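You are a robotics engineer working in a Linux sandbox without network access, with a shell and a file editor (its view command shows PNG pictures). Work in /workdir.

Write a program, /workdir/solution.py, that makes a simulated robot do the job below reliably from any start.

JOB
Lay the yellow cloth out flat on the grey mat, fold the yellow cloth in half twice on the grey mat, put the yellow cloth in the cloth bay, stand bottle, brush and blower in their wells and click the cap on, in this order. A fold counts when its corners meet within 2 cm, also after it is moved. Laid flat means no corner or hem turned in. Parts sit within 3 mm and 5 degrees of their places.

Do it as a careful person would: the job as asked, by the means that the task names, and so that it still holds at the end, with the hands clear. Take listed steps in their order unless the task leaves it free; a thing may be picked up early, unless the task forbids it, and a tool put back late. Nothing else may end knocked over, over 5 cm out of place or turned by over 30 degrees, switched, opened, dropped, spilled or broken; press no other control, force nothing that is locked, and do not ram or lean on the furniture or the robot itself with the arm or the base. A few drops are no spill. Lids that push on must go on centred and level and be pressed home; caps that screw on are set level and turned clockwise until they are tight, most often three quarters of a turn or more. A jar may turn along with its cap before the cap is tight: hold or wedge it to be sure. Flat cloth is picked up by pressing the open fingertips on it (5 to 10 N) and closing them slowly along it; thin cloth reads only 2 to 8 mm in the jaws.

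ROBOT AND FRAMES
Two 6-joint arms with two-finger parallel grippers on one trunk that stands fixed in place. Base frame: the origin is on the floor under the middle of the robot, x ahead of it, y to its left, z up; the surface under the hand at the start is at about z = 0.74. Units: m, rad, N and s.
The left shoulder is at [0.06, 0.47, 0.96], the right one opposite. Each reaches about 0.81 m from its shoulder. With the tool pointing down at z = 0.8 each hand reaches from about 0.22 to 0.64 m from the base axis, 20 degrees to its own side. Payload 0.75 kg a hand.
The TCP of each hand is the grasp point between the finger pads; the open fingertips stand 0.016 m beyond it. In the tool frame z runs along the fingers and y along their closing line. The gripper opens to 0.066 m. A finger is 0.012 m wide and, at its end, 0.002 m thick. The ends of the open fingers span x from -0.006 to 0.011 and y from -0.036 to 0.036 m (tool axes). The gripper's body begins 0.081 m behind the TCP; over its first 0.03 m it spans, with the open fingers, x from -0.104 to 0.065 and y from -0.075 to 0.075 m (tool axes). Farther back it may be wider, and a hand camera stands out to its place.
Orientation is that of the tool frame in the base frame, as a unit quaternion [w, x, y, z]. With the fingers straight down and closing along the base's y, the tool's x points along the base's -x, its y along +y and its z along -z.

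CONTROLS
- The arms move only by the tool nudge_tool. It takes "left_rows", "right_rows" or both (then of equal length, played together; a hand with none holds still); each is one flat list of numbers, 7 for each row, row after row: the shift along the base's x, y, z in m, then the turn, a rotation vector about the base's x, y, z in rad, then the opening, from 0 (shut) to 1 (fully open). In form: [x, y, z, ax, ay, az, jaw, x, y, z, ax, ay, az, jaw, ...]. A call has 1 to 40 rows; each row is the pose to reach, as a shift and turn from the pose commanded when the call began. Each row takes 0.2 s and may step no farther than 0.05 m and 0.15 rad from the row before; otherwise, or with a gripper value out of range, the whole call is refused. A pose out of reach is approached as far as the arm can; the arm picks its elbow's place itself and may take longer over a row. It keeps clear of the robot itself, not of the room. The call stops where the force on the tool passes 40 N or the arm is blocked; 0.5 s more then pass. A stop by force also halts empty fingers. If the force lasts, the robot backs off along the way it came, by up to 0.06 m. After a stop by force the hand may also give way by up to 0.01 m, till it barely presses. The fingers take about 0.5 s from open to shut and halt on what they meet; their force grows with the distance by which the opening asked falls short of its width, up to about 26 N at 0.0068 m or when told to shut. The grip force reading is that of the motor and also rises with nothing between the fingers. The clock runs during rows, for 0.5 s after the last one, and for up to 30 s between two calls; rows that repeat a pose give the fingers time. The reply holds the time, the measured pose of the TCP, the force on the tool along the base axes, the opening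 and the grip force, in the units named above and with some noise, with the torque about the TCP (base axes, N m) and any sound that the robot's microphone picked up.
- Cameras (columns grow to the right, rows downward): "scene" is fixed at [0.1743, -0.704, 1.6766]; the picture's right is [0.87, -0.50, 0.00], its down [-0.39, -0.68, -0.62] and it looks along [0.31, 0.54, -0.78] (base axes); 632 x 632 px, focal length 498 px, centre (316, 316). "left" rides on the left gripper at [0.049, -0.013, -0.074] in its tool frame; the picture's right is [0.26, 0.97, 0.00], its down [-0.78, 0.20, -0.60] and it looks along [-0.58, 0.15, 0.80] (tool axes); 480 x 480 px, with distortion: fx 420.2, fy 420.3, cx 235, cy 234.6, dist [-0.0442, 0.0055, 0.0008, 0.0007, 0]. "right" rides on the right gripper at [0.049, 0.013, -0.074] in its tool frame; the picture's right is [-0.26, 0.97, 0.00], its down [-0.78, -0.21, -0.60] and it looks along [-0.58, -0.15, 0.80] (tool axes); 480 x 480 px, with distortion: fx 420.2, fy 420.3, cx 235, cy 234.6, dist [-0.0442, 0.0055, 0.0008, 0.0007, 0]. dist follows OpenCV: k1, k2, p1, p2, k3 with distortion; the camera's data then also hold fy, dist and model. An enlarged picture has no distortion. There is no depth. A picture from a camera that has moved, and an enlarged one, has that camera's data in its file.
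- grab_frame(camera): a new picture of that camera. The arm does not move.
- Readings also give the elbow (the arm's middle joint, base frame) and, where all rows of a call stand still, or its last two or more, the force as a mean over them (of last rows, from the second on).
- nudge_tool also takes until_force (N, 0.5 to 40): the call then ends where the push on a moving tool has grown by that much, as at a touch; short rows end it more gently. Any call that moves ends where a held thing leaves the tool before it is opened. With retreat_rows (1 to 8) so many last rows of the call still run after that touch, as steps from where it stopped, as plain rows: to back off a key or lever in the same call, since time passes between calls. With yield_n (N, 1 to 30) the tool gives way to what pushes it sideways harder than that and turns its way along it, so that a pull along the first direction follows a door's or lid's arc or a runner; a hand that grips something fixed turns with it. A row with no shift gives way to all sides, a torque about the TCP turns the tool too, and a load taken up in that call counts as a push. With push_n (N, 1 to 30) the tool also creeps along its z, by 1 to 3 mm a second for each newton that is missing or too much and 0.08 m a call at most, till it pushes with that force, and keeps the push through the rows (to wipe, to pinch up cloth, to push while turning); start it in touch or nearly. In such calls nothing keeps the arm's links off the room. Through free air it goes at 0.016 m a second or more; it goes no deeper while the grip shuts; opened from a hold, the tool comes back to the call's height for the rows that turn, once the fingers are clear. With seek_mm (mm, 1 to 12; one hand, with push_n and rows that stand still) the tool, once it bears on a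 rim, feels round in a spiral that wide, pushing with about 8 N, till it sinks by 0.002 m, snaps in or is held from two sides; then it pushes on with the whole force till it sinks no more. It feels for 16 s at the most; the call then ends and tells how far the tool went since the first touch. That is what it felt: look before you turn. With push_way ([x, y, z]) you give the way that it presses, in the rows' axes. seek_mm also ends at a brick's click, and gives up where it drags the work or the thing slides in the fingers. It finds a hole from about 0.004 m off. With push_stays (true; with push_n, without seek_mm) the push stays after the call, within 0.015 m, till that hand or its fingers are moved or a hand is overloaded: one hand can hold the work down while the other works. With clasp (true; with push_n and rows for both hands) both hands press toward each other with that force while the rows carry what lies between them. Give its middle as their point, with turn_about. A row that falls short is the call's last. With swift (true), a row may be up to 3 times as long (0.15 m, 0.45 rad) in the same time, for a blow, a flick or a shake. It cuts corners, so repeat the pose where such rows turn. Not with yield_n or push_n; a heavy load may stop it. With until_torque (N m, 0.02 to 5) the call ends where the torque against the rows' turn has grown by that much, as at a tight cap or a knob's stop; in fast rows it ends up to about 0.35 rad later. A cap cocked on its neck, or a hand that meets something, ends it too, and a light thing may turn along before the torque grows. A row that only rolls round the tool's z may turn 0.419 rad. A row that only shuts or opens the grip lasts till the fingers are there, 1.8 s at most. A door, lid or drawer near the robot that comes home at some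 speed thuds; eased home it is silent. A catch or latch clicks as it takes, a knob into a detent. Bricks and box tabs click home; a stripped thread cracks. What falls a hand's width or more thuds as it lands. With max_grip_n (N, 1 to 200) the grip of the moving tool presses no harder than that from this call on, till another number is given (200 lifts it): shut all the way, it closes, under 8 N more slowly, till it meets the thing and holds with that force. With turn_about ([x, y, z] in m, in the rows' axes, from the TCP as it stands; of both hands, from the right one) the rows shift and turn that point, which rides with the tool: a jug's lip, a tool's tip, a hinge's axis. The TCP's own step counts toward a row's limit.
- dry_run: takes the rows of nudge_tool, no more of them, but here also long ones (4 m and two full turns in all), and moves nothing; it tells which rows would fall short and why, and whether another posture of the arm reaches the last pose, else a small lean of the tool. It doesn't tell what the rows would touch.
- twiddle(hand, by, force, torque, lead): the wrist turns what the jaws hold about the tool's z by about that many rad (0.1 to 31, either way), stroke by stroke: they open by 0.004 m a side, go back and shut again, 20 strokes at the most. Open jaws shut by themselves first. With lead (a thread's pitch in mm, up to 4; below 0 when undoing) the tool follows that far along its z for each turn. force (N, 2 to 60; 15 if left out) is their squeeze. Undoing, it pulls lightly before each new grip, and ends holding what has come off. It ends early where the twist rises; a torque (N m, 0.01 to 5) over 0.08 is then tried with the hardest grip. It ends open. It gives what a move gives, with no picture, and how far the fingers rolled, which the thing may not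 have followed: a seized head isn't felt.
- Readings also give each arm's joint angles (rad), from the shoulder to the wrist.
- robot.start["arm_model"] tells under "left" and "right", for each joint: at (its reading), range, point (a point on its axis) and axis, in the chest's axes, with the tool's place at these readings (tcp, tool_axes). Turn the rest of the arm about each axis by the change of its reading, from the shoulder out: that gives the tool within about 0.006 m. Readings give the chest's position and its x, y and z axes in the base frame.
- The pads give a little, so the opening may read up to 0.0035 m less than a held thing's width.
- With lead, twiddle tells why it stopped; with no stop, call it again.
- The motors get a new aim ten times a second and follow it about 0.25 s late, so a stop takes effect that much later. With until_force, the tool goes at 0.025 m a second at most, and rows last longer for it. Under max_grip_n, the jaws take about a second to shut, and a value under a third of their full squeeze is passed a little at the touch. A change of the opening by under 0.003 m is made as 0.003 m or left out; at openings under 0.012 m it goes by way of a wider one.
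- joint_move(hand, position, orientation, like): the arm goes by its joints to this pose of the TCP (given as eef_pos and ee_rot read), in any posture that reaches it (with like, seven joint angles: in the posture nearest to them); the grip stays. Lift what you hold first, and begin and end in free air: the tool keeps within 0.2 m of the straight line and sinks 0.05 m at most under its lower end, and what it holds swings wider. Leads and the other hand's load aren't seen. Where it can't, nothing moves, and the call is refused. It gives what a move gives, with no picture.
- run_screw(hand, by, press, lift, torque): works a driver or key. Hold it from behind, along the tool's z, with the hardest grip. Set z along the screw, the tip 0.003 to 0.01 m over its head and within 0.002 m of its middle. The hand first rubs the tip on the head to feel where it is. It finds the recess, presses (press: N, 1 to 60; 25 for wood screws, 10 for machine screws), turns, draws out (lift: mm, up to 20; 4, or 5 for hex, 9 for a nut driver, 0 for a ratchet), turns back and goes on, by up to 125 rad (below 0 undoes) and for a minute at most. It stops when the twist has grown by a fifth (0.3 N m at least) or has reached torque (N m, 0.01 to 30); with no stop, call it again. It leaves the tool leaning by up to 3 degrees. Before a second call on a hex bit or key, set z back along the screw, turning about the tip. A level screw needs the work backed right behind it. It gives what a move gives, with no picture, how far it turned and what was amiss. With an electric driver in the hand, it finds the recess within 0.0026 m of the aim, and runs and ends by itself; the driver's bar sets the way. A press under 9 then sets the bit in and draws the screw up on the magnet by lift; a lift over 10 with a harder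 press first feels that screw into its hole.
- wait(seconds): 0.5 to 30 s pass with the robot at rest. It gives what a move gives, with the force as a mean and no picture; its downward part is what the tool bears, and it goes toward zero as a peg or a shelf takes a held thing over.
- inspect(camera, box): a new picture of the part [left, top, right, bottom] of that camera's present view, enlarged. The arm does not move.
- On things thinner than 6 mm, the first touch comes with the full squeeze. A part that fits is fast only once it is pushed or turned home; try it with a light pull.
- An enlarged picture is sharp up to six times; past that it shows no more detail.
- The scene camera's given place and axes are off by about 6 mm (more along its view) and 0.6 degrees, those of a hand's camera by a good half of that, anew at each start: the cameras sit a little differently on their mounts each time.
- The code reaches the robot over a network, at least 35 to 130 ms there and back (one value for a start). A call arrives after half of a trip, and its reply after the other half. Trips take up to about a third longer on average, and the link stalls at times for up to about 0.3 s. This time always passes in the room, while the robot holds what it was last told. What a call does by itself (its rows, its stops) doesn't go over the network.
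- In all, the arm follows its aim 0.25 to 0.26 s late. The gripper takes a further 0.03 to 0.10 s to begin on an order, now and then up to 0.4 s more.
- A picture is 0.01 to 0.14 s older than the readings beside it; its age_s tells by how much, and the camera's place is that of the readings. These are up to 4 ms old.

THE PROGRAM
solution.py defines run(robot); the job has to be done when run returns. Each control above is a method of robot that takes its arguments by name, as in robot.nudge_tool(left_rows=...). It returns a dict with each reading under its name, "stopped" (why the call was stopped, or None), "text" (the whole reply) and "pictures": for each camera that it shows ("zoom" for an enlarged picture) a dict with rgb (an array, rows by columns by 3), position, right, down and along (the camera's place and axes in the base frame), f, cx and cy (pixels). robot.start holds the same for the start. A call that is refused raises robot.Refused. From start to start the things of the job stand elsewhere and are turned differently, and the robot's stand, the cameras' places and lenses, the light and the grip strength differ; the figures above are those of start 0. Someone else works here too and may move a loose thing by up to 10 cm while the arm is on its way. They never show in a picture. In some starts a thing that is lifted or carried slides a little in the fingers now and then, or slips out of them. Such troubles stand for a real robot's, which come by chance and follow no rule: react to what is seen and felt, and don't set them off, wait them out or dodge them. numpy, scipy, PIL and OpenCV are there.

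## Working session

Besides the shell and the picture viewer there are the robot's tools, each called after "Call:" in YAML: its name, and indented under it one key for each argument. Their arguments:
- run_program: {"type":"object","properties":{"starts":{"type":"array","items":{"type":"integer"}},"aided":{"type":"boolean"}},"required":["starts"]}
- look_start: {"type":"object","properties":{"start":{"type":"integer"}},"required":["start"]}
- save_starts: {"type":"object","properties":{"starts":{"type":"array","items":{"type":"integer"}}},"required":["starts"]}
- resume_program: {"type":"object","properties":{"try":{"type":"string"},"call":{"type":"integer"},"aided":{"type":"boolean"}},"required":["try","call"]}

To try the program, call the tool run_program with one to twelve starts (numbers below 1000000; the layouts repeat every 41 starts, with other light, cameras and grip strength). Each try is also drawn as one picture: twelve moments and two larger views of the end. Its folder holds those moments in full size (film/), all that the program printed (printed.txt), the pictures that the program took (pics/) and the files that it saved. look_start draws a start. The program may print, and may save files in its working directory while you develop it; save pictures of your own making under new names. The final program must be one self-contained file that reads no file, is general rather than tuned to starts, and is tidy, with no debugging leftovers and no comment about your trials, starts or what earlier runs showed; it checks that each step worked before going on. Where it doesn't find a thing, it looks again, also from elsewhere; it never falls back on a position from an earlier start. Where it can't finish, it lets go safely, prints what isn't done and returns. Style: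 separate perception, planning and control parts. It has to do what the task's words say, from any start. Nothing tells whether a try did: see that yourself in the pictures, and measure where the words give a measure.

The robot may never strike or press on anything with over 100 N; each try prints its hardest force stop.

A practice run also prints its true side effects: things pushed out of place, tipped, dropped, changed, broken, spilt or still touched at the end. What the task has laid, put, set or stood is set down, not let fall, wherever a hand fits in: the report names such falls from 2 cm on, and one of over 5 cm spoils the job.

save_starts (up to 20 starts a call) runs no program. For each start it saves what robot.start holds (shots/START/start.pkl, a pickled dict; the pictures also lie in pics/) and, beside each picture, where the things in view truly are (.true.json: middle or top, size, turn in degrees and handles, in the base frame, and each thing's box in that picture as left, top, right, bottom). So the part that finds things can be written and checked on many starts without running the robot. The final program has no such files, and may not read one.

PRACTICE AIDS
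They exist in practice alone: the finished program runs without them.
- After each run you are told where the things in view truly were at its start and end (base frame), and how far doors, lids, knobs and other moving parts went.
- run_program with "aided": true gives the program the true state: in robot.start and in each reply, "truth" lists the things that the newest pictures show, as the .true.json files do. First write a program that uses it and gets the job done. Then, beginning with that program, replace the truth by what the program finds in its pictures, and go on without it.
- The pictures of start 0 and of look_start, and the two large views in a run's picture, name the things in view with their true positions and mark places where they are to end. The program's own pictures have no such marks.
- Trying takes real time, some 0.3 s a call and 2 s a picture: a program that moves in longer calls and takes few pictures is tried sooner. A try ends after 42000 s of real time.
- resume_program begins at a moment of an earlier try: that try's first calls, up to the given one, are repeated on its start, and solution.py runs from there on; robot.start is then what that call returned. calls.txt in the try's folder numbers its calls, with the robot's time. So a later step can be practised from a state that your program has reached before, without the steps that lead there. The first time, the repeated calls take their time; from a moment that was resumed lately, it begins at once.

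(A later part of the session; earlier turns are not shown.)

Call:
run_program:
  starts: [217,226,239,222,214,242,246,252,259,269,274,284]
  aided: true

```text
start 217: the program ran to its end; ended at 577 s after 377 calls; force stops 0; side effects: none; picture: runs/079_start217/film.png
truly, at the start (base frame, m): yellow cloth middle [0.496, 0.2, 0.758], its own corners [[0.406, 0.276, 0.748], [0.415, 0.19, 0.741], [0.523, 0.085, 0.742], [0.531, 0.287, 0.768]], 25% lying open; grey mat top [0.485, -0.12, 0.74], turned -90.0 degrees; cloth bay top [0.473, -0.47, 0.752], turned -90.0 degrees; screen cleaner bottle middle [0.329, -0.436, 0.799], turned -13.0 degrees; red vent brush middle [0.329, -0.498, 0.79], turned -90.0 degrees; black dust blower middle [0.329, -0.565, 0.798], turned -90.0 degrees; blue spray cap middle [0.272, -0.353, 0.752], turned 89.0 degrees; cleaning board middle [0.467, -0.47, 0.744], turned -90.0 degrees; blue cleaning case middle [0.502, -0.47, 0.762], turned -90.0 degrees
truly, at the end (base frame, m): yellow cloth middle [0.47, -0.481, 0.756], its own corners [[0.555, -0.415, 0.758], [0.551, -0.409, 0.758], [0.552, -0.422, 0.761], [0.555, -0.417, 0.759]], 26% lying open; grey mat top [0.485, -0.12, 0.74], turned -90.0 degrees; cloth bay top [0.473, -0.47, 0.752], turned -90.0 degrees; screen cleaner bottle middle [0.601, -0.407, 0.803], turned -28.0 degrees; red vent brush middle [0.602, -0.466, 0.794], turned -76.0 degrees; black dust blower middle [0.602, -0.529, 0.802], turned -116.0 degrees; blue spray cap middle [0.601, -0.407, 0.844], turned 104.0 degrees; cleaning board middle [0.467, -0.47, 0.744], turned -90.0 degrees; blue cleaning case middle [0.502, -0.47, 0.762], turned -90.0 degrees
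None 16:12:14
[191] FLAT after 159 0.98 sides [311, 315, 312, 310] skew -0.4 z [8, 8, 5, 4] at [462, -98] 113
[237] F1 far/near [7, 2, 3] [6, 18, 5] sheet [317, 165, 327, 148] 7 excess 15 136
[311] F2 max 21 near-far [-1, -6, 3] sheet [160, 169, 159, 154] 8 excess 16 181
[349] BAY max 13 [80, 54, 759] outline [-87, -98] [84, 74] excess 9 210
[382] sits bottle True true [-0.6, 1.1, -0.2] 0
[413] sits brush True true [0.9, -0.9, 0.0] 0
[445] sits blower True true [1.1, -1.0, 0.0] 0
[573] sits cap True true [0.5, 1.3, -1.2] 0
[573] DONE []
real 3493

start 226: the program ran to its end; ended at 592 s after 448 calls; force stops 0; side effects: none; picture: runs/079_start226/film.png
truly, at the start (base frame, m): yellow cloth middle [0.537, 0.245, 0.76], its own corners [[0.437, 0.288, 0.747], [0.462, 0.229, 0.741], [0.6, 0.133, 0.741], [0.527, 0.334, 0.741]], 23% lying open; cloth bay top [0.473, -0.47, 0.752], turned -90.0 degrees; screen cleaner bottle middle [0.301, -0.425, 0.799], turned 69.0 degrees; red vent brush middle [0.403, -0.646, 0.75], turned 6.0 degrees; black dust blower middle [0.306, -0.556, 0.798], turned -81.0 degrees; blue spray cap middle [0.307, -0.489, 0.762], turned 88.0 degrees; cleaning board middle [0.467, -0.47, 0.744], turned -90.0 degrees; blue cleaning case middle [0.502, -0.47, 0.762], turned -90.0 degrees
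truly, at the end (base frame, m): yellow cloth middle [0.472, -0.479, 0.757], its own corners [[0.539, -0.407, 0.757], [0.542, -0.404, 0.758], [0.54, -0.406, 0.774], [0.544, -0.406, 0.759]], 26% lying open; grey mat top [0.485, -0.12, 0.74], turned -90.0 degrees; cloth bay top [0.473, -0.47, 0.752], turned -90.0 degrees; screen cleaner bottle middle [0.601, -0.409, 0.803], turned 67.0 degrees; red vent brush middle [0.6, -0.466, 0.794], turned -46.0 degrees; black dust blower middle [0.6, -0.528, 0.802], turned -110.0 degrees; blue spray cap middle [0.601, -0.409, 0.844], turned 99.0 degrees; cleaning board middle [0.467, -0.47, 0.744], turned -90.0 degrees; blue cleaning case middle [0.502, -0.47, 0.762], turned -90.0 degrees
None 16:12:16
[270] FLAT after 238 0.99 sides [314, 318, 311, 313] skew 0.9 z [1, 6, 8, 6] at [463, -100] 209
[310] F1 far/near [1, 5, 2] [-2, 3, 9] sheet [314, 166, 320, 144] 6 excess 13 232
[383] F2 max 17 near-far [-1, 1, 10] sheet [161, 163, 149, 155] 14 excess 20 276
[420] BAY max 17 [68, 64, 762] outline [-82, -90] [90, 68] excess 7 304
[452] sits bottle True true [-0.8, -1.0, -0.2] 0
[512] sits brush True true [-1.0, -0.2, 0.0] 0
[543] sits blower True true [-0.6, -0.1, 0.0] 0
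[588] sits cap True true [-0.2, -1.2, -1.2] 0
[588] DONE []
real 3556

start 239: the program ran to its end; ended at 720 s after 434 calls; force stops 1, the hardest at 40 N; side effects: screen cloth is still touched; picture: runs/079_start239/film.png
truly, at the start (base frame, m): yellow cloth middle [0.422, 0.301, 0.76], its own corners [[0.342, 0.373, 0.753], [0.357, 0.313, 0.741], [0.445, 0.198, 0.741], [0.436, 0.4, 0.756]], 21% lying open; grey mat top [0.435, -0.07, 0.74], turned -90.0 degrees; cloth bay top [0.423, -0.42, 0.752], turned -90.0 degrees; screen cleaner bottle middle [0.267, -0.4, 0.799], turned -59.0 degrees; red vent brush middle [0.279, -0.448, 0.79], turned -90.0 degrees; black dust blower middle [0.279, -0.515, 0.798], turned -90.0 degrees; blue spray cap middle [0.354, -0.573, 0.752], turned 0.0 degrees; blue cleaning case middle [0.452, -0.42, 0.762], turned -90.0 degrees; cleaning board middle [0.417, -0.42, 0.744], turned -90.0 degrees; white lead plug middle [0.546, -0.593, 0.752], turned 0.0 degrees; white lead middle [0.64, -0.593, 0.751]; grey lead plug middle [0.533, -0.653, 0.752], turned -2.0 degrees
truly, at the end (base frame, m): yellow cloth middle [0.518, -0.054, 0.747], its own corners [[0.597, -0.006, 0.749], [0.566, 0.026, 0.778], [0.597, 0.019, 0.755], [0.591, -0.003, 0.741]], 27% lying open; grey mat top [0.435, -0.07, 0.74], turned -90.0 degrees; cloth bay top [0.423, -0.42, 0.752], turned -90.0 degrees; screen cleaner bottle middle [0.267, -0.4, 0.799], turned -59.0 degrees; red vent brush middle [0.279, -0.448, 0.79], turned -90.0 degrees; black dust blower middle [0.279, -0.515, 0.798], turned -90.0 degrees; blue spray cap middle [0.354, -0.573, 0.752], turned 0.0 degrees; leaflet middle [0.792, -0.041, 0.873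], turned -85.0 degrees; blue cleaning case middle [0.452, -0.42, 0.762], turned -90.0 degrees; cleaning board middle [0.417, -0.42, 0.744], turned -90.0 degrees
None 16:12:16
spreading: a pinch came up empty
[610] FLAT after 576 0.98 sides [314, 318, 311, 313] skew 0.2 z [3, 5, 1, 2] at [463, -61] 369
[658] F1 far/near [9, 24, 5] [7, 32, -6] sheet [322, 161, 317, 162] 4 excess 10 392
[720] TIME UP f2
real 4656

start 222: the program ran to its end; ended at 720 s after 444 calls; force stops 0; side effects: none; picture: runs/079_start222/film.png
truly, at the start (base frame, m): yellow cloth middle [0.496, 0.171, 0.76], its own corners [[0.392, 0.208, 0.753], [0.443, 0.12, 0.741], [0.589, 0.069, 0.743], [0.462, 0.258, 0.741]], 23% lying open; grey mat top [0.485, -0.17, 0.74], turned -90.0 degrees; cloth bay top [0.473, -0.52, 0.752], turned -90.0 degrees; screen cleaner bottle middle [0.3, -0.321, 0.756], turned -180.0 degrees; red vent brush middle [0.321, -0.493, 0.79], turned 141.0 degrees; black dust blower middle [0.315, -0.619, 0.798], turned -149.0 degrees; blue spray cap middle [0.322, -0.442, 0.762], turned -9.0 degrees; cleaning board middle [0.467, -0.52, 0.744], turned -90.0 degrees; blue cleaning case middle [0.502, -0.52, 0.762], turned -90.0 degrees
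truly, at the end (base frame, m): yellow cloth middle [0.464, -0.536, 0.757], its own corners [[0.547, -0.465, 0.762], [0.519, -0.47, 0.76], [0.536, -0.476, 0.77], [0.544, -0.462, 0.758]], 25% lying open; grey mat top [0.485, -0.17, 0.74], turned -90.0 degrees; cloth bay top [0.473, -0.52, 0.752], turned -90.0 degrees; screen cleaner bottle middle [0.6, -0.459, 0.803], turned 113.0 degrees; red vent brush middle [0.602, -0.515, 0.794], turned 98.0 degrees; black dust blower middle [0.315, -0.619, 0.798], turned -149.0 degrees; blue spray cap middle [0.322, -0.442, 0.762], turned -9.0 degrees; cleaning board middle [0.467, -0.52, 0.744], turned -90.0 degrees; blue cleaning case middle [0.502, -0.52, 0.762], turned -90.0 degrees; white lead plug middle [0.596, -0.693, 0.752], turned 0.0 degrees; grey lead plug middle [0.583, -0.753, 0.752], turned -2.0 degrees; blue lead plug middle [0.553, -0.808, 0.752], turned -4.0 degrees; white lead middle [0.69, -0.693, 0.751]; leaflet middle [0.814, -0.234, 0.873], turned -77.0 degrees; grey lead middle [0.69, -0.753, 0.751]; lead board middle [0.69, -0.748, 0.744], turned -90.0 degrees
None 16:13:07
[495] FLAT after 425 0.99 sides [314, 309, 302, 317] skew -1.9 z [8, 1, 14, 5] at [459, -142] 289
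[539] F1 far/near [3, 11, -6] [12, 12, 15] sheet [313, 153, 323, 159] 9 excess 13 310
[608] F2 max 31 near-far [-18, 0, 6] sheet [152, 162, 162, 151] 12 excess 17 354
[647] BAY max 28 [64, 52, 762] outline [-87, -97] [77, 67] excess 13 383
[682] sits bottle True true [-0.6, -0.9, -0.2] 0
[714] sits brush True true [1.0, 1.1, 0.0] 0
[720] TIME UP parts
real 4076

start 214: the program ran to its end; ended at 722 s after 441 calls; force stops 0; side effects: none; picture: runs/079_start214/film.png
truly, at the start (base frame, m): yellow cloth middle [0.527, 0.246, 0.758], its own corners [[0.435, 0.32, 0.754], [0.461, 0.255, 0.741], [0.574, 0.145, 0.744], [0.567, 0.328, 0.757]], 22% lying open; grey mat top [0.435, -0.07, 0.74], turned -90.0 degrees; cloth bay top [0.423, -0.42, 0.752], turned -90.0 degrees; screen cleaner bottle middle [0.308, -0.218, 0.756], turned -3.0 degrees; red vent brush middle [0.265, -0.463, 0.79], turned 170.0 degrees; black dust blower middle [0.278, -0.545, 0.798], turned -73.0 degrees; blue spray cap middle [0.279, -0.39, 0.762], turned -90.0 degrees; cleaning board middle [0.417, -0.42, 0.744], turned -90.0 degrees; blue cleaning case middle [0.452, -0.42, 0.762], turned -90.0 degrees; leaflet middle [0.722, -0.014, 0.873], turned -74.0 degrees
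truly, at the end (base frame, m): yellow cloth middle [0.421, -0.431, 0.757], its own corners [[0.496, -0.362, 0.756], [0.496, -0.357, 0.755], [0.499, -0.367, 0.771], [0.499, -0.36, 0.767]], 25% lying open; grey mat top [0.435, -0.07, 0.74], turned -90.0 degrees; cloth bay top [0.423, -0.422, 0.752], turned -90.0 degrees; screen cleaner bottle middle [0.312, -0.621, 0.791], turned 11.0 degrees; red vent brush middle [0.265, -0.463, 0.79], turned 170.0 degrees; black dust blower middle [0.278, -0.545, 0.798], turned -73.0 degrees; blue spray cap middle [0.279, -0.39, 0.762], turned -90.0 degrees; blue lead plug middle [0.504, -0.708, 0.752], turned -4.0 degrees; grey lead plug middle [0.534, -0.653, 0.752], turned -2.0 degrees; cleaning board middle [0.417, -0.42, 0.744], turned -90.0 degrees; leaflet middle [0.722, -0.014, 0.873], turned -74.0 degrees; white lead plug middle [0.546, -0.593, 0.752], turned 0.0 degrees; blue cleaning case middle [0.452, -0.422, 0.762], turned -90.0 degrees; white lead middle [0.64, -0.593, 0.751]; grey lead middle [0.64, -0.653, 0.751]; lead board middle [0.64, -0.648, 0.744], turned -90.0 degrees
None 16:12:17
spreading: the cloth slipped out
spreading: the cloth is out of reach
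spreading: the cloth is out of reach
[552] FLAT after 480 0.98 sides [309, 313, 316, 314] skew -2.2 z [1, 2, 1, 4] at [417, -71] 336
[600] F1 far/near [1, 6, 1] [3, 2, 2] sheet [315, 153, 320, 150] 7 excess 10 360
[672] F2 max 18 near-far [-1, 1, 16] sheet [161, 170, 165, 150] 9 excess 17 404
[711] BAY max 19 [74, 60, 762] outline [-77, -94] [85, 69] excess 5 433
[722] TIME UP parts
real 4592

start 242: the program ran to its end; ended at 561 s after 387 calls; force stops 0; side effects: none; picture: runs/079_start242/film.png
truly, at the start (base frame, m): yellow cloth middle [0.469, 0.141, 0.76], its own corners [[0.359, 0.144, 0.749], [0.418, 0.065, 0.741], [0.581, 0.117, 0.743], [0.426, 0.241, 0.741]], 21% lying open; grey mat top [0.435, -0.17, 0.74], turned -90.0 degrees; cloth bay top [0.423, -0.52, 0.752], turned -90.0 degrees; screen cleaner bottle middle [0.262, -0.443, 0.799], turned -135.0 degrees; red vent brush middle [0.279, -0.548, 0.79], turned -90.0 degrees; black dust blower middle [0.271, -0.62, 0.798], turned 158.0 degrees; blue spray cap middle [0.279, -0.49, 0.762], turned -90.0 degrees; cleaning board middle [0.417, -0.52, 0.744], turned -90.0 degrees; blue cleaning case middle [0.452, -0.52, 0.762], turned -90.0 degrees; white lead plug middle [0.546, -0.693, 0.752], turned 0.0 degrees
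truly, at the end (base frame, m): yellow cloth middle [0.424, -0.529, 0.755], its own corners [[0.505, -0.459, 0.756], [0.503, -0.454, 0.754], [0.503, -0.462, 0.76], [0.503, -0.459, 0.757]], 26% lying open; grey mat top [0.435, -0.17, 0.74], turned -90.0 degrees; cloth bay top [0.424, -0.52, 0.752], turned -90.0 degrees; screen cleaner bottle middle [0.551, -0.457, 0.803], turned -149.0 degrees; red vent brush middle [0.553, -0.515, 0.794], turned -76.0 degrees; black dust blower middle [0.55, -0.579, 0.802], turned 142.0 degrees; blue spray cap middle [0.551, -0.457, 0.844], turned -79.0 degrees; cleaning board middle [0.417, -0.52, 0.744], turned -90.0 degrees; blue cleaning case middle [0.453, -0.52, 0.762], turned -90.0 degrees
None 16:12:14
[250] FLAT after 186 0.98 sides [315, 315, 314, 312] skew 0.8 z [2, 3, 1, 7] at [419, -142] 157
[294] F1 far/near [3, 1, 3] [0, 13, 2] sheet [318, 167, 318, 145] 6 excess 14 178
[366] F2 max 18 near-far [-2, -1, 5] sheet [160, 173, 164, 152] 7 excess 20 220
[403] BAY max 9 [80, 61, 757] outline [-82, -95] [82, 72] excess 6 249
[437] sits bottle True true [0.9, 1.3, -0.2] 0
[470] sits brush True true [0.4, 1.2, 0.0] 0
[502] sits blower True true [-0.9, -1.1, 0.0] 0
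[557] sits cap True true [-0.7, 1.2, -1.2] 0
[557] DONE []
real 3384

start 246: the program ran to its end; ended at 643 s after 465 calls; force stops 0; side effects: none; picture: runs/079_start246/film.png
truly, at the start (base frame, m): yellow cloth middle [0.488, 0.143, 0.76], its own corners [[0.402, 0.215, 0.747], [0.42, 0.145, 0.741], [0.536, 0.032, 0.741], [0.519, 0.241, 0.741]], 21% lying open; grey mat top [0.485, -0.12, 0.74], turned -90.0 degrees; cloth bay top [0.473, -0.47, 0.752], turned -90.0 degrees; screen cleaner bottle middle [0.336, -0.267, 0.756], turned 178.0 degrees; red vent brush middle [0.323, -0.398, 0.79], turned -38.0 degrees; black dust blower middle [0.329, -0.565, 0.798], turned -90.0 degrees; blue spray cap middle [0.304, -0.499, 0.762], turned 94.0 degrees; cleaning board middle [0.467, -0.47, 0.744], turned -90.0 degrees; blue cleaning case middle [0.502, -0.47, 0.762], turned -90.0 degrees
truly, at the end (base frame, m): yellow cloth middle [0.46, -0.479, 0.758], its own corners [[0.53, -0.408, 0.756], [0.527, -0.401, 0.758], [0.538, -0.413, 0.765], [0.54, -0.408, 0.773]], 25% lying open; grey mat top [0.485, -0.12, 0.74], turned -90.0 degrees; cloth bay top [0.473, -0.47, 0.752], turned -90.0 degrees; screen cleaner bottle middle [0.601, -0.408, 0.803], turned -143.0 degrees; red vent brush middle [0.6, -0.467, 0.794], turned -81.0 degrees; black dust blower middle [0.6, -0.528, 0.802], turned -119.0 degrees; blue spray cap middle [0.601, -0.408, 0.844], turned 105.0 degrees; cleaning board middle [0.467, -0.47, 0.744], turned -90.0 degrees; blue cleaning case middle [0.502, -0.47, 0.762], turned -90.0 degrees
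None 16:12:15
[311] FLAT after 216 0.97 sides [312, 316, 311, 313] skew 0.7 z [1, 4, 1, 5] at [463, -95] 226
[357] F1 far/near [0, 22, 1] [2, 12, 0] sheet [320, 165, 322, 146] 7 excess 12 249
[430] F2 max 27 near-far [6, 7, 13] sheet [158, 179, 161, 154] 17 excess 26 294
[468] BAY max 20 [61, 63, 763] outline [-88, -87] [78, 70] excess 13 323
seating the bottle: the bottle has slipped out
[495] searched bottle err [-0.0, 0.5, 0.2] tilt 0 seen 0.1
[525] sits bottle True true [0.5, 0.1, -0.2] 0
[555] sits brush True true [-0.3, -1.0, 0.0] 0
[588] sits blower True true [-1.0, -0.0, 0.0] 0
[638] sits cap True true [0.3, 0.3, -1.2] 0
[638] DONE []
real 3703

start 252: the program ran to its end; ended at 721 s after 451 calls; force stops 0; side effects: care puffer is still touched; picture: runs/079_start252/film.png
truly, at the start (base frame, m): yellow cloth middle [0.553, 0.305, 0.758], its own corners [[0.424, 0.319, 0.754], [0.484, 0.25, 0.743], [0.631, 0.258, 0.742], [0.585, 0.437, 0.741]], 28% lying open; grey mat top [0.485, -0.07, 0.74], turned -90.0 degrees; cloth bay top [0.473, -0.42, 0.752], turned -90.0 degrees; screen cleaner bottle middle [0.339, -0.218, 0.756], turned 177.0 degrees; red vent brush middle [0.305, -0.449, 0.79], turned -112.0 degrees; black dust blower middle [0.335, -0.544, 0.798], turned 93.0 degrees; blue spray cap middle [0.329, -0.39, 0.762], turned -90.0 degrees; cleaning board middle [0.467, -0.42, 0.744], turned -90.0 degrees; blue cleaning case middle [0.502, -0.42, 0.762], turned -90.0 degrees
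truly, at the end (base frame, m): yellow cloth middle [0.471, -0.433, 0.758], its own corners [[0.554, -0.353, 0.763], [0.541, -0.363, 0.759], [0.556, -0.385, 0.753], [0.55, -0.364, 0.754]], 26% lying open; grey mat top [0.485, -0.07, 0.74], turned -90.0 degrees; cloth bay top [0.473, -0.42, 0.752], turned -90.0 degrees; screen cleaner bottle middle [0.6, -0.357, 0.803], turned 114.0 degrees; red vent brush middle [0.6, -0.415, 0.794], turned -156.0 degrees; black dust blower middle [0.6, -0.478, 0.878], turned 64.0 degrees; blue spray cap middle [0.329, -0.39, 0.762], turned -90.0 degrees; blue cleaning case middle [0.502, -0.42, 0.762], turned -90.0 degrees; white lead plug middle [0.596, -0.593, 0.752], turned 0.0 degrees; white lead middle [0.69, -0.593, 0.751]; cleaning board middle [0.467, -0.42, 0.744], turned -90.0 degrees; grey lead plug middle [0.583, -0.653, 0.752], turned -2.0 degrees; lead board middle [0.69, -0.648, 0.744], turned -90.0 degrees; grey lead middle [0.69, -0.653, 0.751]; white lead plug middle [0.784, -0.593, 0.752], turned 179.0 degrees; blue lead middle [0.69, -0.708, 0.75]
None 16:13:25
spreading: the cloth is out of reach
[489] FLAT after 418 1.0 sides [317, 311, 313, 314] skew -1.0 z [2, 3, 5, 3] at [487, -73] 290
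[528] F1 far/near [-6, 23, 2] [-1, 14, 4] sheet [318, 166, 318, 149] 5 excess 13 311
[600] F2 max 38 near-far [-2, 18, 8] sheet [160, 186, 160, 160] 15 excess 33 356
[639] BAY max 35 [77, 54, 757] outline [-79, -101] [86, 76] excess 18 385
[674] sits bottle True true [-1.2, 1.0, -0.2] 0
[705] sits brush True true [-1.2, 1.2, 0.0] 0
[721] TIME UP parts
real 4230

start 259: the program ran to its end; ended at 602 s after 398 calls; force stops 0; side effects: none; picture: runs/079_start259/film.png
truly, at the start (base frame, m): yellow cloth middle [0.495, 0.179, 0.758], its own corners [[0.402, 0.247, 0.741], [0.406, 0.154, 0.741], [0.58, 0.13, 0.741], [0.496, 0.273, 0.744]], 23% lying open; grey mat top [0.485, -0.12, 0.74], turned -90.0 degrees; cloth bay top [0.473, -0.47, 0.752], turned -90.0 degrees; screen cleaner bottle middle [0.332, -0.35, 0.799], turned 47.0 degrees; red vent brush middle [0.3, -0.515, 0.79], turned 78.0 degrees; black dust blower middle [0.331, -0.586, 0.798], turned -2.0 degrees; blue spray cap middle [0.31, -0.463, 0.762], turned 76.0 degrees; cleaning board middle [0.467, -0.47, 0.744], turned -90.0 degrees; blue cleaning case middle [0.502, -0.47, 0.762], turned -90.0 degrees
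truly, at the end (base frame, m): yellow cloth middle [0.468, -0.477, 0.755], its own corners [[0.545, -0.4, 0.758], [0.528, -0.411, 0.754], [0.541, -0.407, 0.764], [0.545, -0.407, 0.76]], 26% lying open; grey mat top [0.485, -0.12, 0.74], turned -90.0 degrees; cloth bay top [0.471, -0.469, 0.752], turned -90.0 degrees; screen cleaner bottle middle [0.599, -0.408, 0.803], turned 48.0 degrees; red vent brush middle [0.6, -0.465, 0.794], turned 63.0 degrees; black dust blower middle [0.616, -0.544, 0.809], turned -45.0 degrees; blue spray cap middle [0.31, -0.463, 0.762], turned 76.0 degrees; cleaning board middle [0.467, -0.47, 0.744], turned -90.0 degrees; blue cleaning case middle [0.5, -0.469, 0.762], turned -90.0 degrees
None 16:13:26
[279] FLAT after 210 0.99 sides [301, 317, 312, 299] skew -2.9 z [1, 5, 8, 8] at [468, -91] 165
[322] F1 far/near [18, 18, 10] [5, 14, 10] sheet [313, 162, 331, 148] 8 excess 19 188
[395] F2 max 26 near-far [6, 0, 11] sheet [161, 170, 167, 155] 11 excess 17 232
[435] BAY max 21 [68, 63, 759] outline [-86, -91] [76, 73] excess 10 261
[471] sits bottle True true [0.0, -1.0, -0.2] 0
[505] sits brush True true [0.3, 0.4, 0.0] 0
[562] sits blower False true [17.4, -16.6, 7.0] 37
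seating the blower: the blower is out of reach
seating the blower: the blower is out of reach
seating the blower: the blower is out of reach
seating the blower: the blower is out of reach
seating the blower: the blower is out of reach
seating the blower: the blower is out of reach
seating the blower: the blower is out of reach
[597] STOPPED the blower is not in its place
real 3334

start 269: the program ran to its end; ended at 727 s after 431 calls; force stops 0; side effects: screen cloth is still touched; picture: runs/079_start269/film.png
truly, at the start (base frame, m): yellow cloth middle [0.543, 0.233, 0.76], its own corners [[0.429, 0.237, 0.753], [0.49, 0.188, 0.741], [0.637, 0.205, 0.741], [0.508, 0.329, 0.741]], 23% lying open; grey mat top [0.485, -0.12, 0.74], turned -90.0 degrees; cloth bay top [0.473, -0.47, 0.752], turned -90.0 degrees; red vent brush middle [0.322, -0.521, 0.79], turned 96.0 degrees; black dust blower middle [0.302, -0.579, 0.798], turned -26.0 degrees; blue spray cap middle [0.281, -0.429, 0.752], turned 93.0 degrees; blue cleaning case middle [0.502, -0.47, 0.762], turned -90.0 degrees; cleaning board middle [0.467, -0.47, 0.744], turned -90.0 degrees; white lead plug middle [0.596, -0.643, 0.752], turned 0.0 degrees
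truly, at the end (base frame, m): yellow cloth middle [0.408, -0.057, 0.751], its own corners [[0.45, 0.11, 0.743], [0.487, -0.011, 0.744], [0.415, -0.205, 0.79], [0.379, -0.06, 0.75]], 33% lying open; grey mat top [0.485, -0.12, 0.74], turned -90.0 degrees; cloth bay top [0.473, -0.47, 0.752], turned -90.0 degrees; screen cleaner bottle middle [0.363, -0.647, 0.791], turned -105.0 degrees; red vent brush middle [0.322, -0.521, 0.79], turned 96.0 degrees; black dust blower middle [0.302, -0.579, 0.798], turned -26.0 degrees; blue spray cap middle [0.281, -0.429, 0.752], turned 93.0 degrees; cleaning board middle [0.467, -0.47, 0.744], turned -90.0 degrees; blue cleaning case middle [0.502, -0.47, 0.762], turned -90.0 degrees; leaflet middle [0.836, -0.132, 0.873], turned -109.0 degrees
None 16:13:22
[464] FLAT after 399 0.99 sides [315, 303, 309, 308] skew -2.2 z [10, 3, 12, 12] at [462, -106] 313
[509] F1 far/near [-5, 11, -1] [5, 30, 0] sheet [305, 136, 341, 125] 11 excess 29 336
the cloth: the cloth slipped out
[727] TIME UP spread
real 4638

start 274: the program ran to its end; ended at 720 s after 485 calls; force stops 0; side effects: care cap is still touched; picture: runs/079_start274/film.png
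truly, at the start (base frame, m): yellow cloth middle [0.524, 0.204, 0.76], its own corners [[0.423, 0.261, 0.751], [0.447, 0.187, 0.741], [0.6, 0.089, 0.741], [0.554, 0.315, 0.741]], 26% lying open; grey mat top [0.435, -0.07, 0.74], turned -90.0 degrees; cloth bay top [0.423, -0.42, 0.752], turned -90.0 degrees; screen cleaner bottle middle [0.287, -0.295, 0.799], turned 27.0 degrees; red vent brush middle [0.279, -0.448, 0.79], turned -90.0 degrees; black dust blower middle [0.279, -0.515, 0.798], turned -90.0 degrees; blue spray cap middle [0.225, -0.373, 0.752], turned 81.0 degrees; cleaning board middle [0.417, -0.42, 0.744], turned -90.0 degrees; blue cleaning case middle [0.452, -0.42, 0.762], turned -90.0 degrees; leaflet middle [0.748, 0.051, 0.873], turned -83.0 degrees; white lead plug middle [0.546, -0.593, 0.752], turned 0.0 degrees
truly, at the end (base frame, m): yellow cloth middle [0.415, -0.43, 0.757], its own corners [[0.493, -0.353, 0.76], [0.492, -0.366, 0.768], [0.493, -0.36, 0.754], [0.493, -0.362, 0.758]], 26% lying open; grey mat top [0.435, -0.07, 0.74], turned -90.0 degrees; cloth bay top [0.423, -0.42, 0.752], turned -90.0 degrees; screen cleaner bottle middle [0.552, -0.358, 0.803], turned -15.0 degrees; red vent brush middle [0.55, -0.415, 0.794], turned -84.0 degrees; black dust blower middle [0.551, -0.478, 0.802], turned -121.0 degrees; blue spray cap middle [0.308, -0.593, 0.835], turned 0.0 degrees; cleaning board middle [0.417, -0.42, 0.744], turned -90.0 degrees; leaflet middle [0.748, 0.051, 0.873], turned -83.0 degrees; grey lead plug middle [0.533, -0.653, 0.752], turned -2.0 degrees; white lead plug middle [0.546, -0.593, 0.752], turned 0.0 degrees; blue cleaning case middle [0.452, -0.42, 0.762], turned -90.0 degrees; white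 lead middle [0.64, -0.593, 0.751]; grey lead middle [0.64, -0.653, 0.751]; lead board middle [0.64, -0.648, 0.744], turned -90.0 degrees; blue lead middle [0.64, -0.708, 0.75]
None 16:13:22
[411] FLAT after 345 0.97 sides [312, 316, 309, 311] skew 2.4 z [6, 11, 6, 5] at [458, -56] 270
[448] F1 far/near [1, -2, 13] [0, 17, 5] sheet [312, 160, 321, 147] 6 excess 9 291
[521] F2 max 21 near-far [-3, 9, 7] sheet [160, 182, 165, 154] 21 excess 29 335
[557] BAY max 15 [70, 60, 760] outline [-87, -98] [75, 70] excess 11 363
[589] sits bottle True true [1.3, 0.1, -0.2] 0
[619] sits brush True true [-0.8, 0.8, 0.0] 0
[649] sits blower True true [0.3, -0.1, 0.0] 0
seating the cap: something is in the way of the fingers at the cap
[720] TIME UP parts
real 3997

start 284: the program ran to its end; ended at 552 s after 360 calls; force stops 0; side effects: none; picture: runs/079_start284/film.png
truly, at the start (base frame, m): yellow cloth middle [0.383, 0.229, 0.76], its own corners [[0.298, 0.294, 0.752], [0.318, 0.241, 0.741], [0.396, 0.105, 0.742], [0.373, 0.314, 0.75]], 21% lying open; cloth bay top [0.423, -0.42, 0.752], turned -90.0 degrees; screen cleaner bottle middle [0.282, -0.307, 0.799], turned 33.0 degrees; red vent brush middle [0.287, -0.442, 0.79], turned -96.0 degrees; black dust blower middle [0.279, -0.515, 0.798], turned -90.0 degrees; blue spray cap middle [0.279, -0.39, 0.762], turned -90.0 degrees; cleaning board middle [0.417, -0.42, 0.744], turned -90.0 degrees; blue cleaning case middle [0.452, -0.42, 0.762], turned -90.0 degrees; white lead plug middle [0.546, -0.593, 0.752], turned 0.0 degrees
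truly, at the end (base frame, m): yellow cloth middle [0.424, -0.423, 0.756], its own corners [[0.499, -0.36, 0.755], [0.484, -0.37, 0.755], [0.498, -0.34, 0.763], [0.504, -0.337, 0.754]], 28% lying open; grey mat top [0.435, -0.07, 0.74], turned -90.0 degrees; cloth bay top [0.424, -0.42, 0.752], turned -90.0 degrees; screen cleaner bottle middle [0.552, -0.357, 0.803], turned 3.0 degrees; red vent brush middle [0.551, -0.417, 0.794], turned -85.0 degrees; black dust blower middle [0.55, -0.479, 0.802], turned -111.0 degrees; blue spray cap middle [0.552, -0.357, 0.844], turned -83.0 degrees; cleaning board middle [0.417, -0.42, 0.744], turned -90.0 degrees; blue cleaning case middle [0.453, -0.42, 0.762], turned -90.0 degrees; white lead plug middle [0.546, -0.593, 0.752], turned 0.0 degrees; grey lead plug middle [0.533, -0.653, 0.752], turned -2.0 degrees
None 16:13:27
[230] FLAT after 163 0.98 sides [304, 318, 310, 306] skew -1.2 z [1, 5, 4, 6] at [456, -65] 131
[275] F1 far/near [4, 18, 9] [1, 12, 5] sheet [313, 170, 328, 142] 9 excess 17 154
[350] F2 max 46 near-far [9, 27, 7] sheet [164, 187, 162, 155] 24 excess 34 199
[387] BAY max 39 [74, 69, 757] outline [-81, -94] [89, 82] excess 29 227
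[420] sits bottle True true [1.2, 1.1, -0.2] 0
[451] sits brush True true [0.4, -1.2, 0.0] 0
seating the blower: the blower has slipped out
[476] searched blower err [0.6, 1.6, -0.1] tilt 0 seen 0.2
[508] sits blower True true [0.7, -1.2, 0.0] 0
[548] sits cap True true [1.1, 1.4, -1.2] 0
[548] DONE []
real 3327
```

```bash
cd /workdir/dev; cp -r ../src ../src_079; python f1stage.py 079 | cut -c1-220; python f2stage.py 079 | cut -c1-220; cat f1stage.py
```

```text
079_214 t 480 z[1,2,1,4]      |l pin 147 141 hang 148 146 y  2  10 laid 140 143 end   3   2 |r pin 138 146 hang 135 131 y-16   6 laid 138 144 end   1   6
079_217 t 159 z[8,8,5,4]      |l pin 146 142 hang 147 145 y -3   9 laid 123 141 end   6  18 |r pin 142 141 hang 138 132 y-24   9 laid 137 139 end   7   2
079_222 t 425 z[8,1,14,5]     |l pin 144 130 hang 142 134 y-18  16 laid 122 135 end  12  12 |r pin 139 146 hang 132 137 y -6  -3 laid 128 139 end   3  11
079_226 t 238 z[1,6,8,6]      |l pin 146 144 hang 147 142 y -1  18 laid 140 143 end  -2   3 |r pin 141 143 hang 137 129 y  3  16 laid 140 144 end   1   5
079_239 t 576 z[3,5,1,2]      |l pin 146 138 hang 133 140 y -2   1 laid 108 140 end   7  32 |r pin 121 144 hang 135 128 y-18  20 laid 116 142 end   9  24
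079_242 t 186 z[2,3,1,7]      |l pin 144 143 hang 148 147 y-10  10 laid 131 143 end   0  13 |r pin 139 144 hang 140 132 y-29   5 laid 140 141 end   3   1
079_246 t 216 z[1,4,1,5]      |l pin 145 137 hang 146 141 y-19   3 laid 122 135 end   2  12 |r pin 143 145 hang 138 133 y-20  10 laid 121 143 end   0  22
079_252 t 418 z[2,3,5,3]      |l pin 143 140 hang 144 143 y-16  14 laid 126 140 end  -2  14 |r pin 111 146 hang 121 146 y-38  27 laid 127 150 end  -7  23
079_259 t 210 z[1,5,8,8]      |l pin 145 141 hang 147 145 y-10  12 laid 123 137 end   5  14 |r pin 128 143 hang 128 132 y -3   8 laid 126 145 end  18  18
079_269 t 399 z[10,3,12,12]   |l pin 143 136 hang 142 140 y-28  -2 laid  72 100 end   9  29 |r pin 128 146 hang 122 130 y-53 -42 laid  82  94 end  -3  12
079_274 t 345 z[6,11,6,5]     |l pin 140 141 hang 143 144 y -3  15 laid 125 141 end   0  17 |r pin 144 140 hang 130 131 y  1  19 laid 141 139 end   1  -2
079_284 t 163 z[1,5,4,6]      |l pin 147 137 hang 145 140 y -2  20 laid 124 135 end   1  12 |r pin 134 141 hang 130 130 y  4   9 laid 123 141 end   4  18
079_214 F1 [1,6,1][3,2,2]         seen [-3,-4]   true  -4  -5 | first -34 -13 n 1 down -12 -14 out  -1   1 max 18
079_217 F1 [7,2,3][6,18,5]        seen [-8,-14]  true -13 -14 | first -20   3 n 1 down -10 -10 out  -1  -6 max 21
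079_222 F1 [3,11,-6][12,12,15]    seen [-18,-1]  true -18  -8 | first -24 -10 n 1 down -21 -10 out -18  -2 max 31
079_226 F1 [1,5,2][-2,3,9]        seen [-7,-13]  true  -7 -15 | first -20  -4 n 1 down  -4 -11 out  -1   1 max 17
079_242 F1 [3,1,3][0,13,2]        seen [2,-9]    true   0 -10 | first -28  -7 n 1 down  -6  -9 out  -1  -1 max 18
079_246 F1 [0,22,1][2,12,0]       seen [-7,-7]   true  -7 -14 | first -17  -3 n 1 down  -1  -5 out   6   6 max 27
079_252 F1 [-6,23,2][-1,14,4]     seen [-8,1]    true  -4 -13 | first -21   1 n 1 down  -9   5 out  -2  18 max 38
079_259 F1 [18,18,10][5,14,10]    seen [-6,-14]  true -16 -17 | first -21   2 n 1 down  -4  -6 out   6   0 max 26
079_274 F1 [1,-2,13][0,17,5]      seen [-3,-6]   true  -3  -9 | first -25  -4 n 1 down  -7  -3 out  -3   9 max 21
079_284 F1 [4,18,9][1,12,5]       seen None      true -15 -24 | first -20  10 n 1 down   7  12 out   8  27 max 46
079 median [-21.    -3.5   -6.75  -7.75  -1.25   1.  ] mad [3.  7.4 4.8 4.4 1.8 6.7]
import re,glob,ast,sys,numpy as np
norm=np.linalg.norm
def parse(l):
    m=re.search(r"(\{.*\})? ?\((\[\[.*\]\]), [\d.]+\)",l); H=ast.literal_eval(m[1]) if m[1] else None
    return H,np.array(ast.literal_eval(m[2]),float)
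for pat in sys.argv[1:]:
  for f in sorted(glob.glob(f'/workdir/runs/{pat}_*/log.txt')):
    L=open(f).read().split('\n')
    for i,l in enumerate(L):
        if 'FLAT after' not in l: continue
        S={}
        for m in L[i+1:i+14]:
            k=m.split('] ',1)[-1].split(' ')[0]
            if k in('pinched','hang','carried','released'): S[k if k!='carried' or 'hang' not in S else 'laid']=parse(m)
            if 'FAILED' in m or k=='released': break
        if 'laid' not in S or 'released' not in S: continue
        H,C=S['pinched']; out=f.split('/')[-2].replace('_start','_')+' t%4s z%-14s'%(l.split()[4],re.search(r' z (\[.*?\])',l)[1].replace(' ',''))
        for h in 'lr':
            T=np.array(H[h][2]); k=np.argsort(np.abs(C[:,1]-T[1]))[:2]; k=k[np.argsort(C[k,0])]  # near(bottom), far(top)
            a=norm(C[k]-T,axis=1); Hh,Ch=S['hang']; Th=np.array(Hh[h][2]); b=Th[2]-Ch[k,2]; yy=Ch[k,1]-Th[1]
            Hl,Cl=S['laid']; c=Cl[k,1]-Hl[h][2][1]; Cr=S['released'][1]; e=Cr[k[1]]-Cr[k[0]]
            out+=' |%s pin %3.0f %3.0f hang %3.0f %3.0f y%3.0f %3.0f laid %3.0f %3.0f end %3.0f %3.0f'%(h,*a,*b,*yy,*c,e[0],e[1])
        print(out)
```

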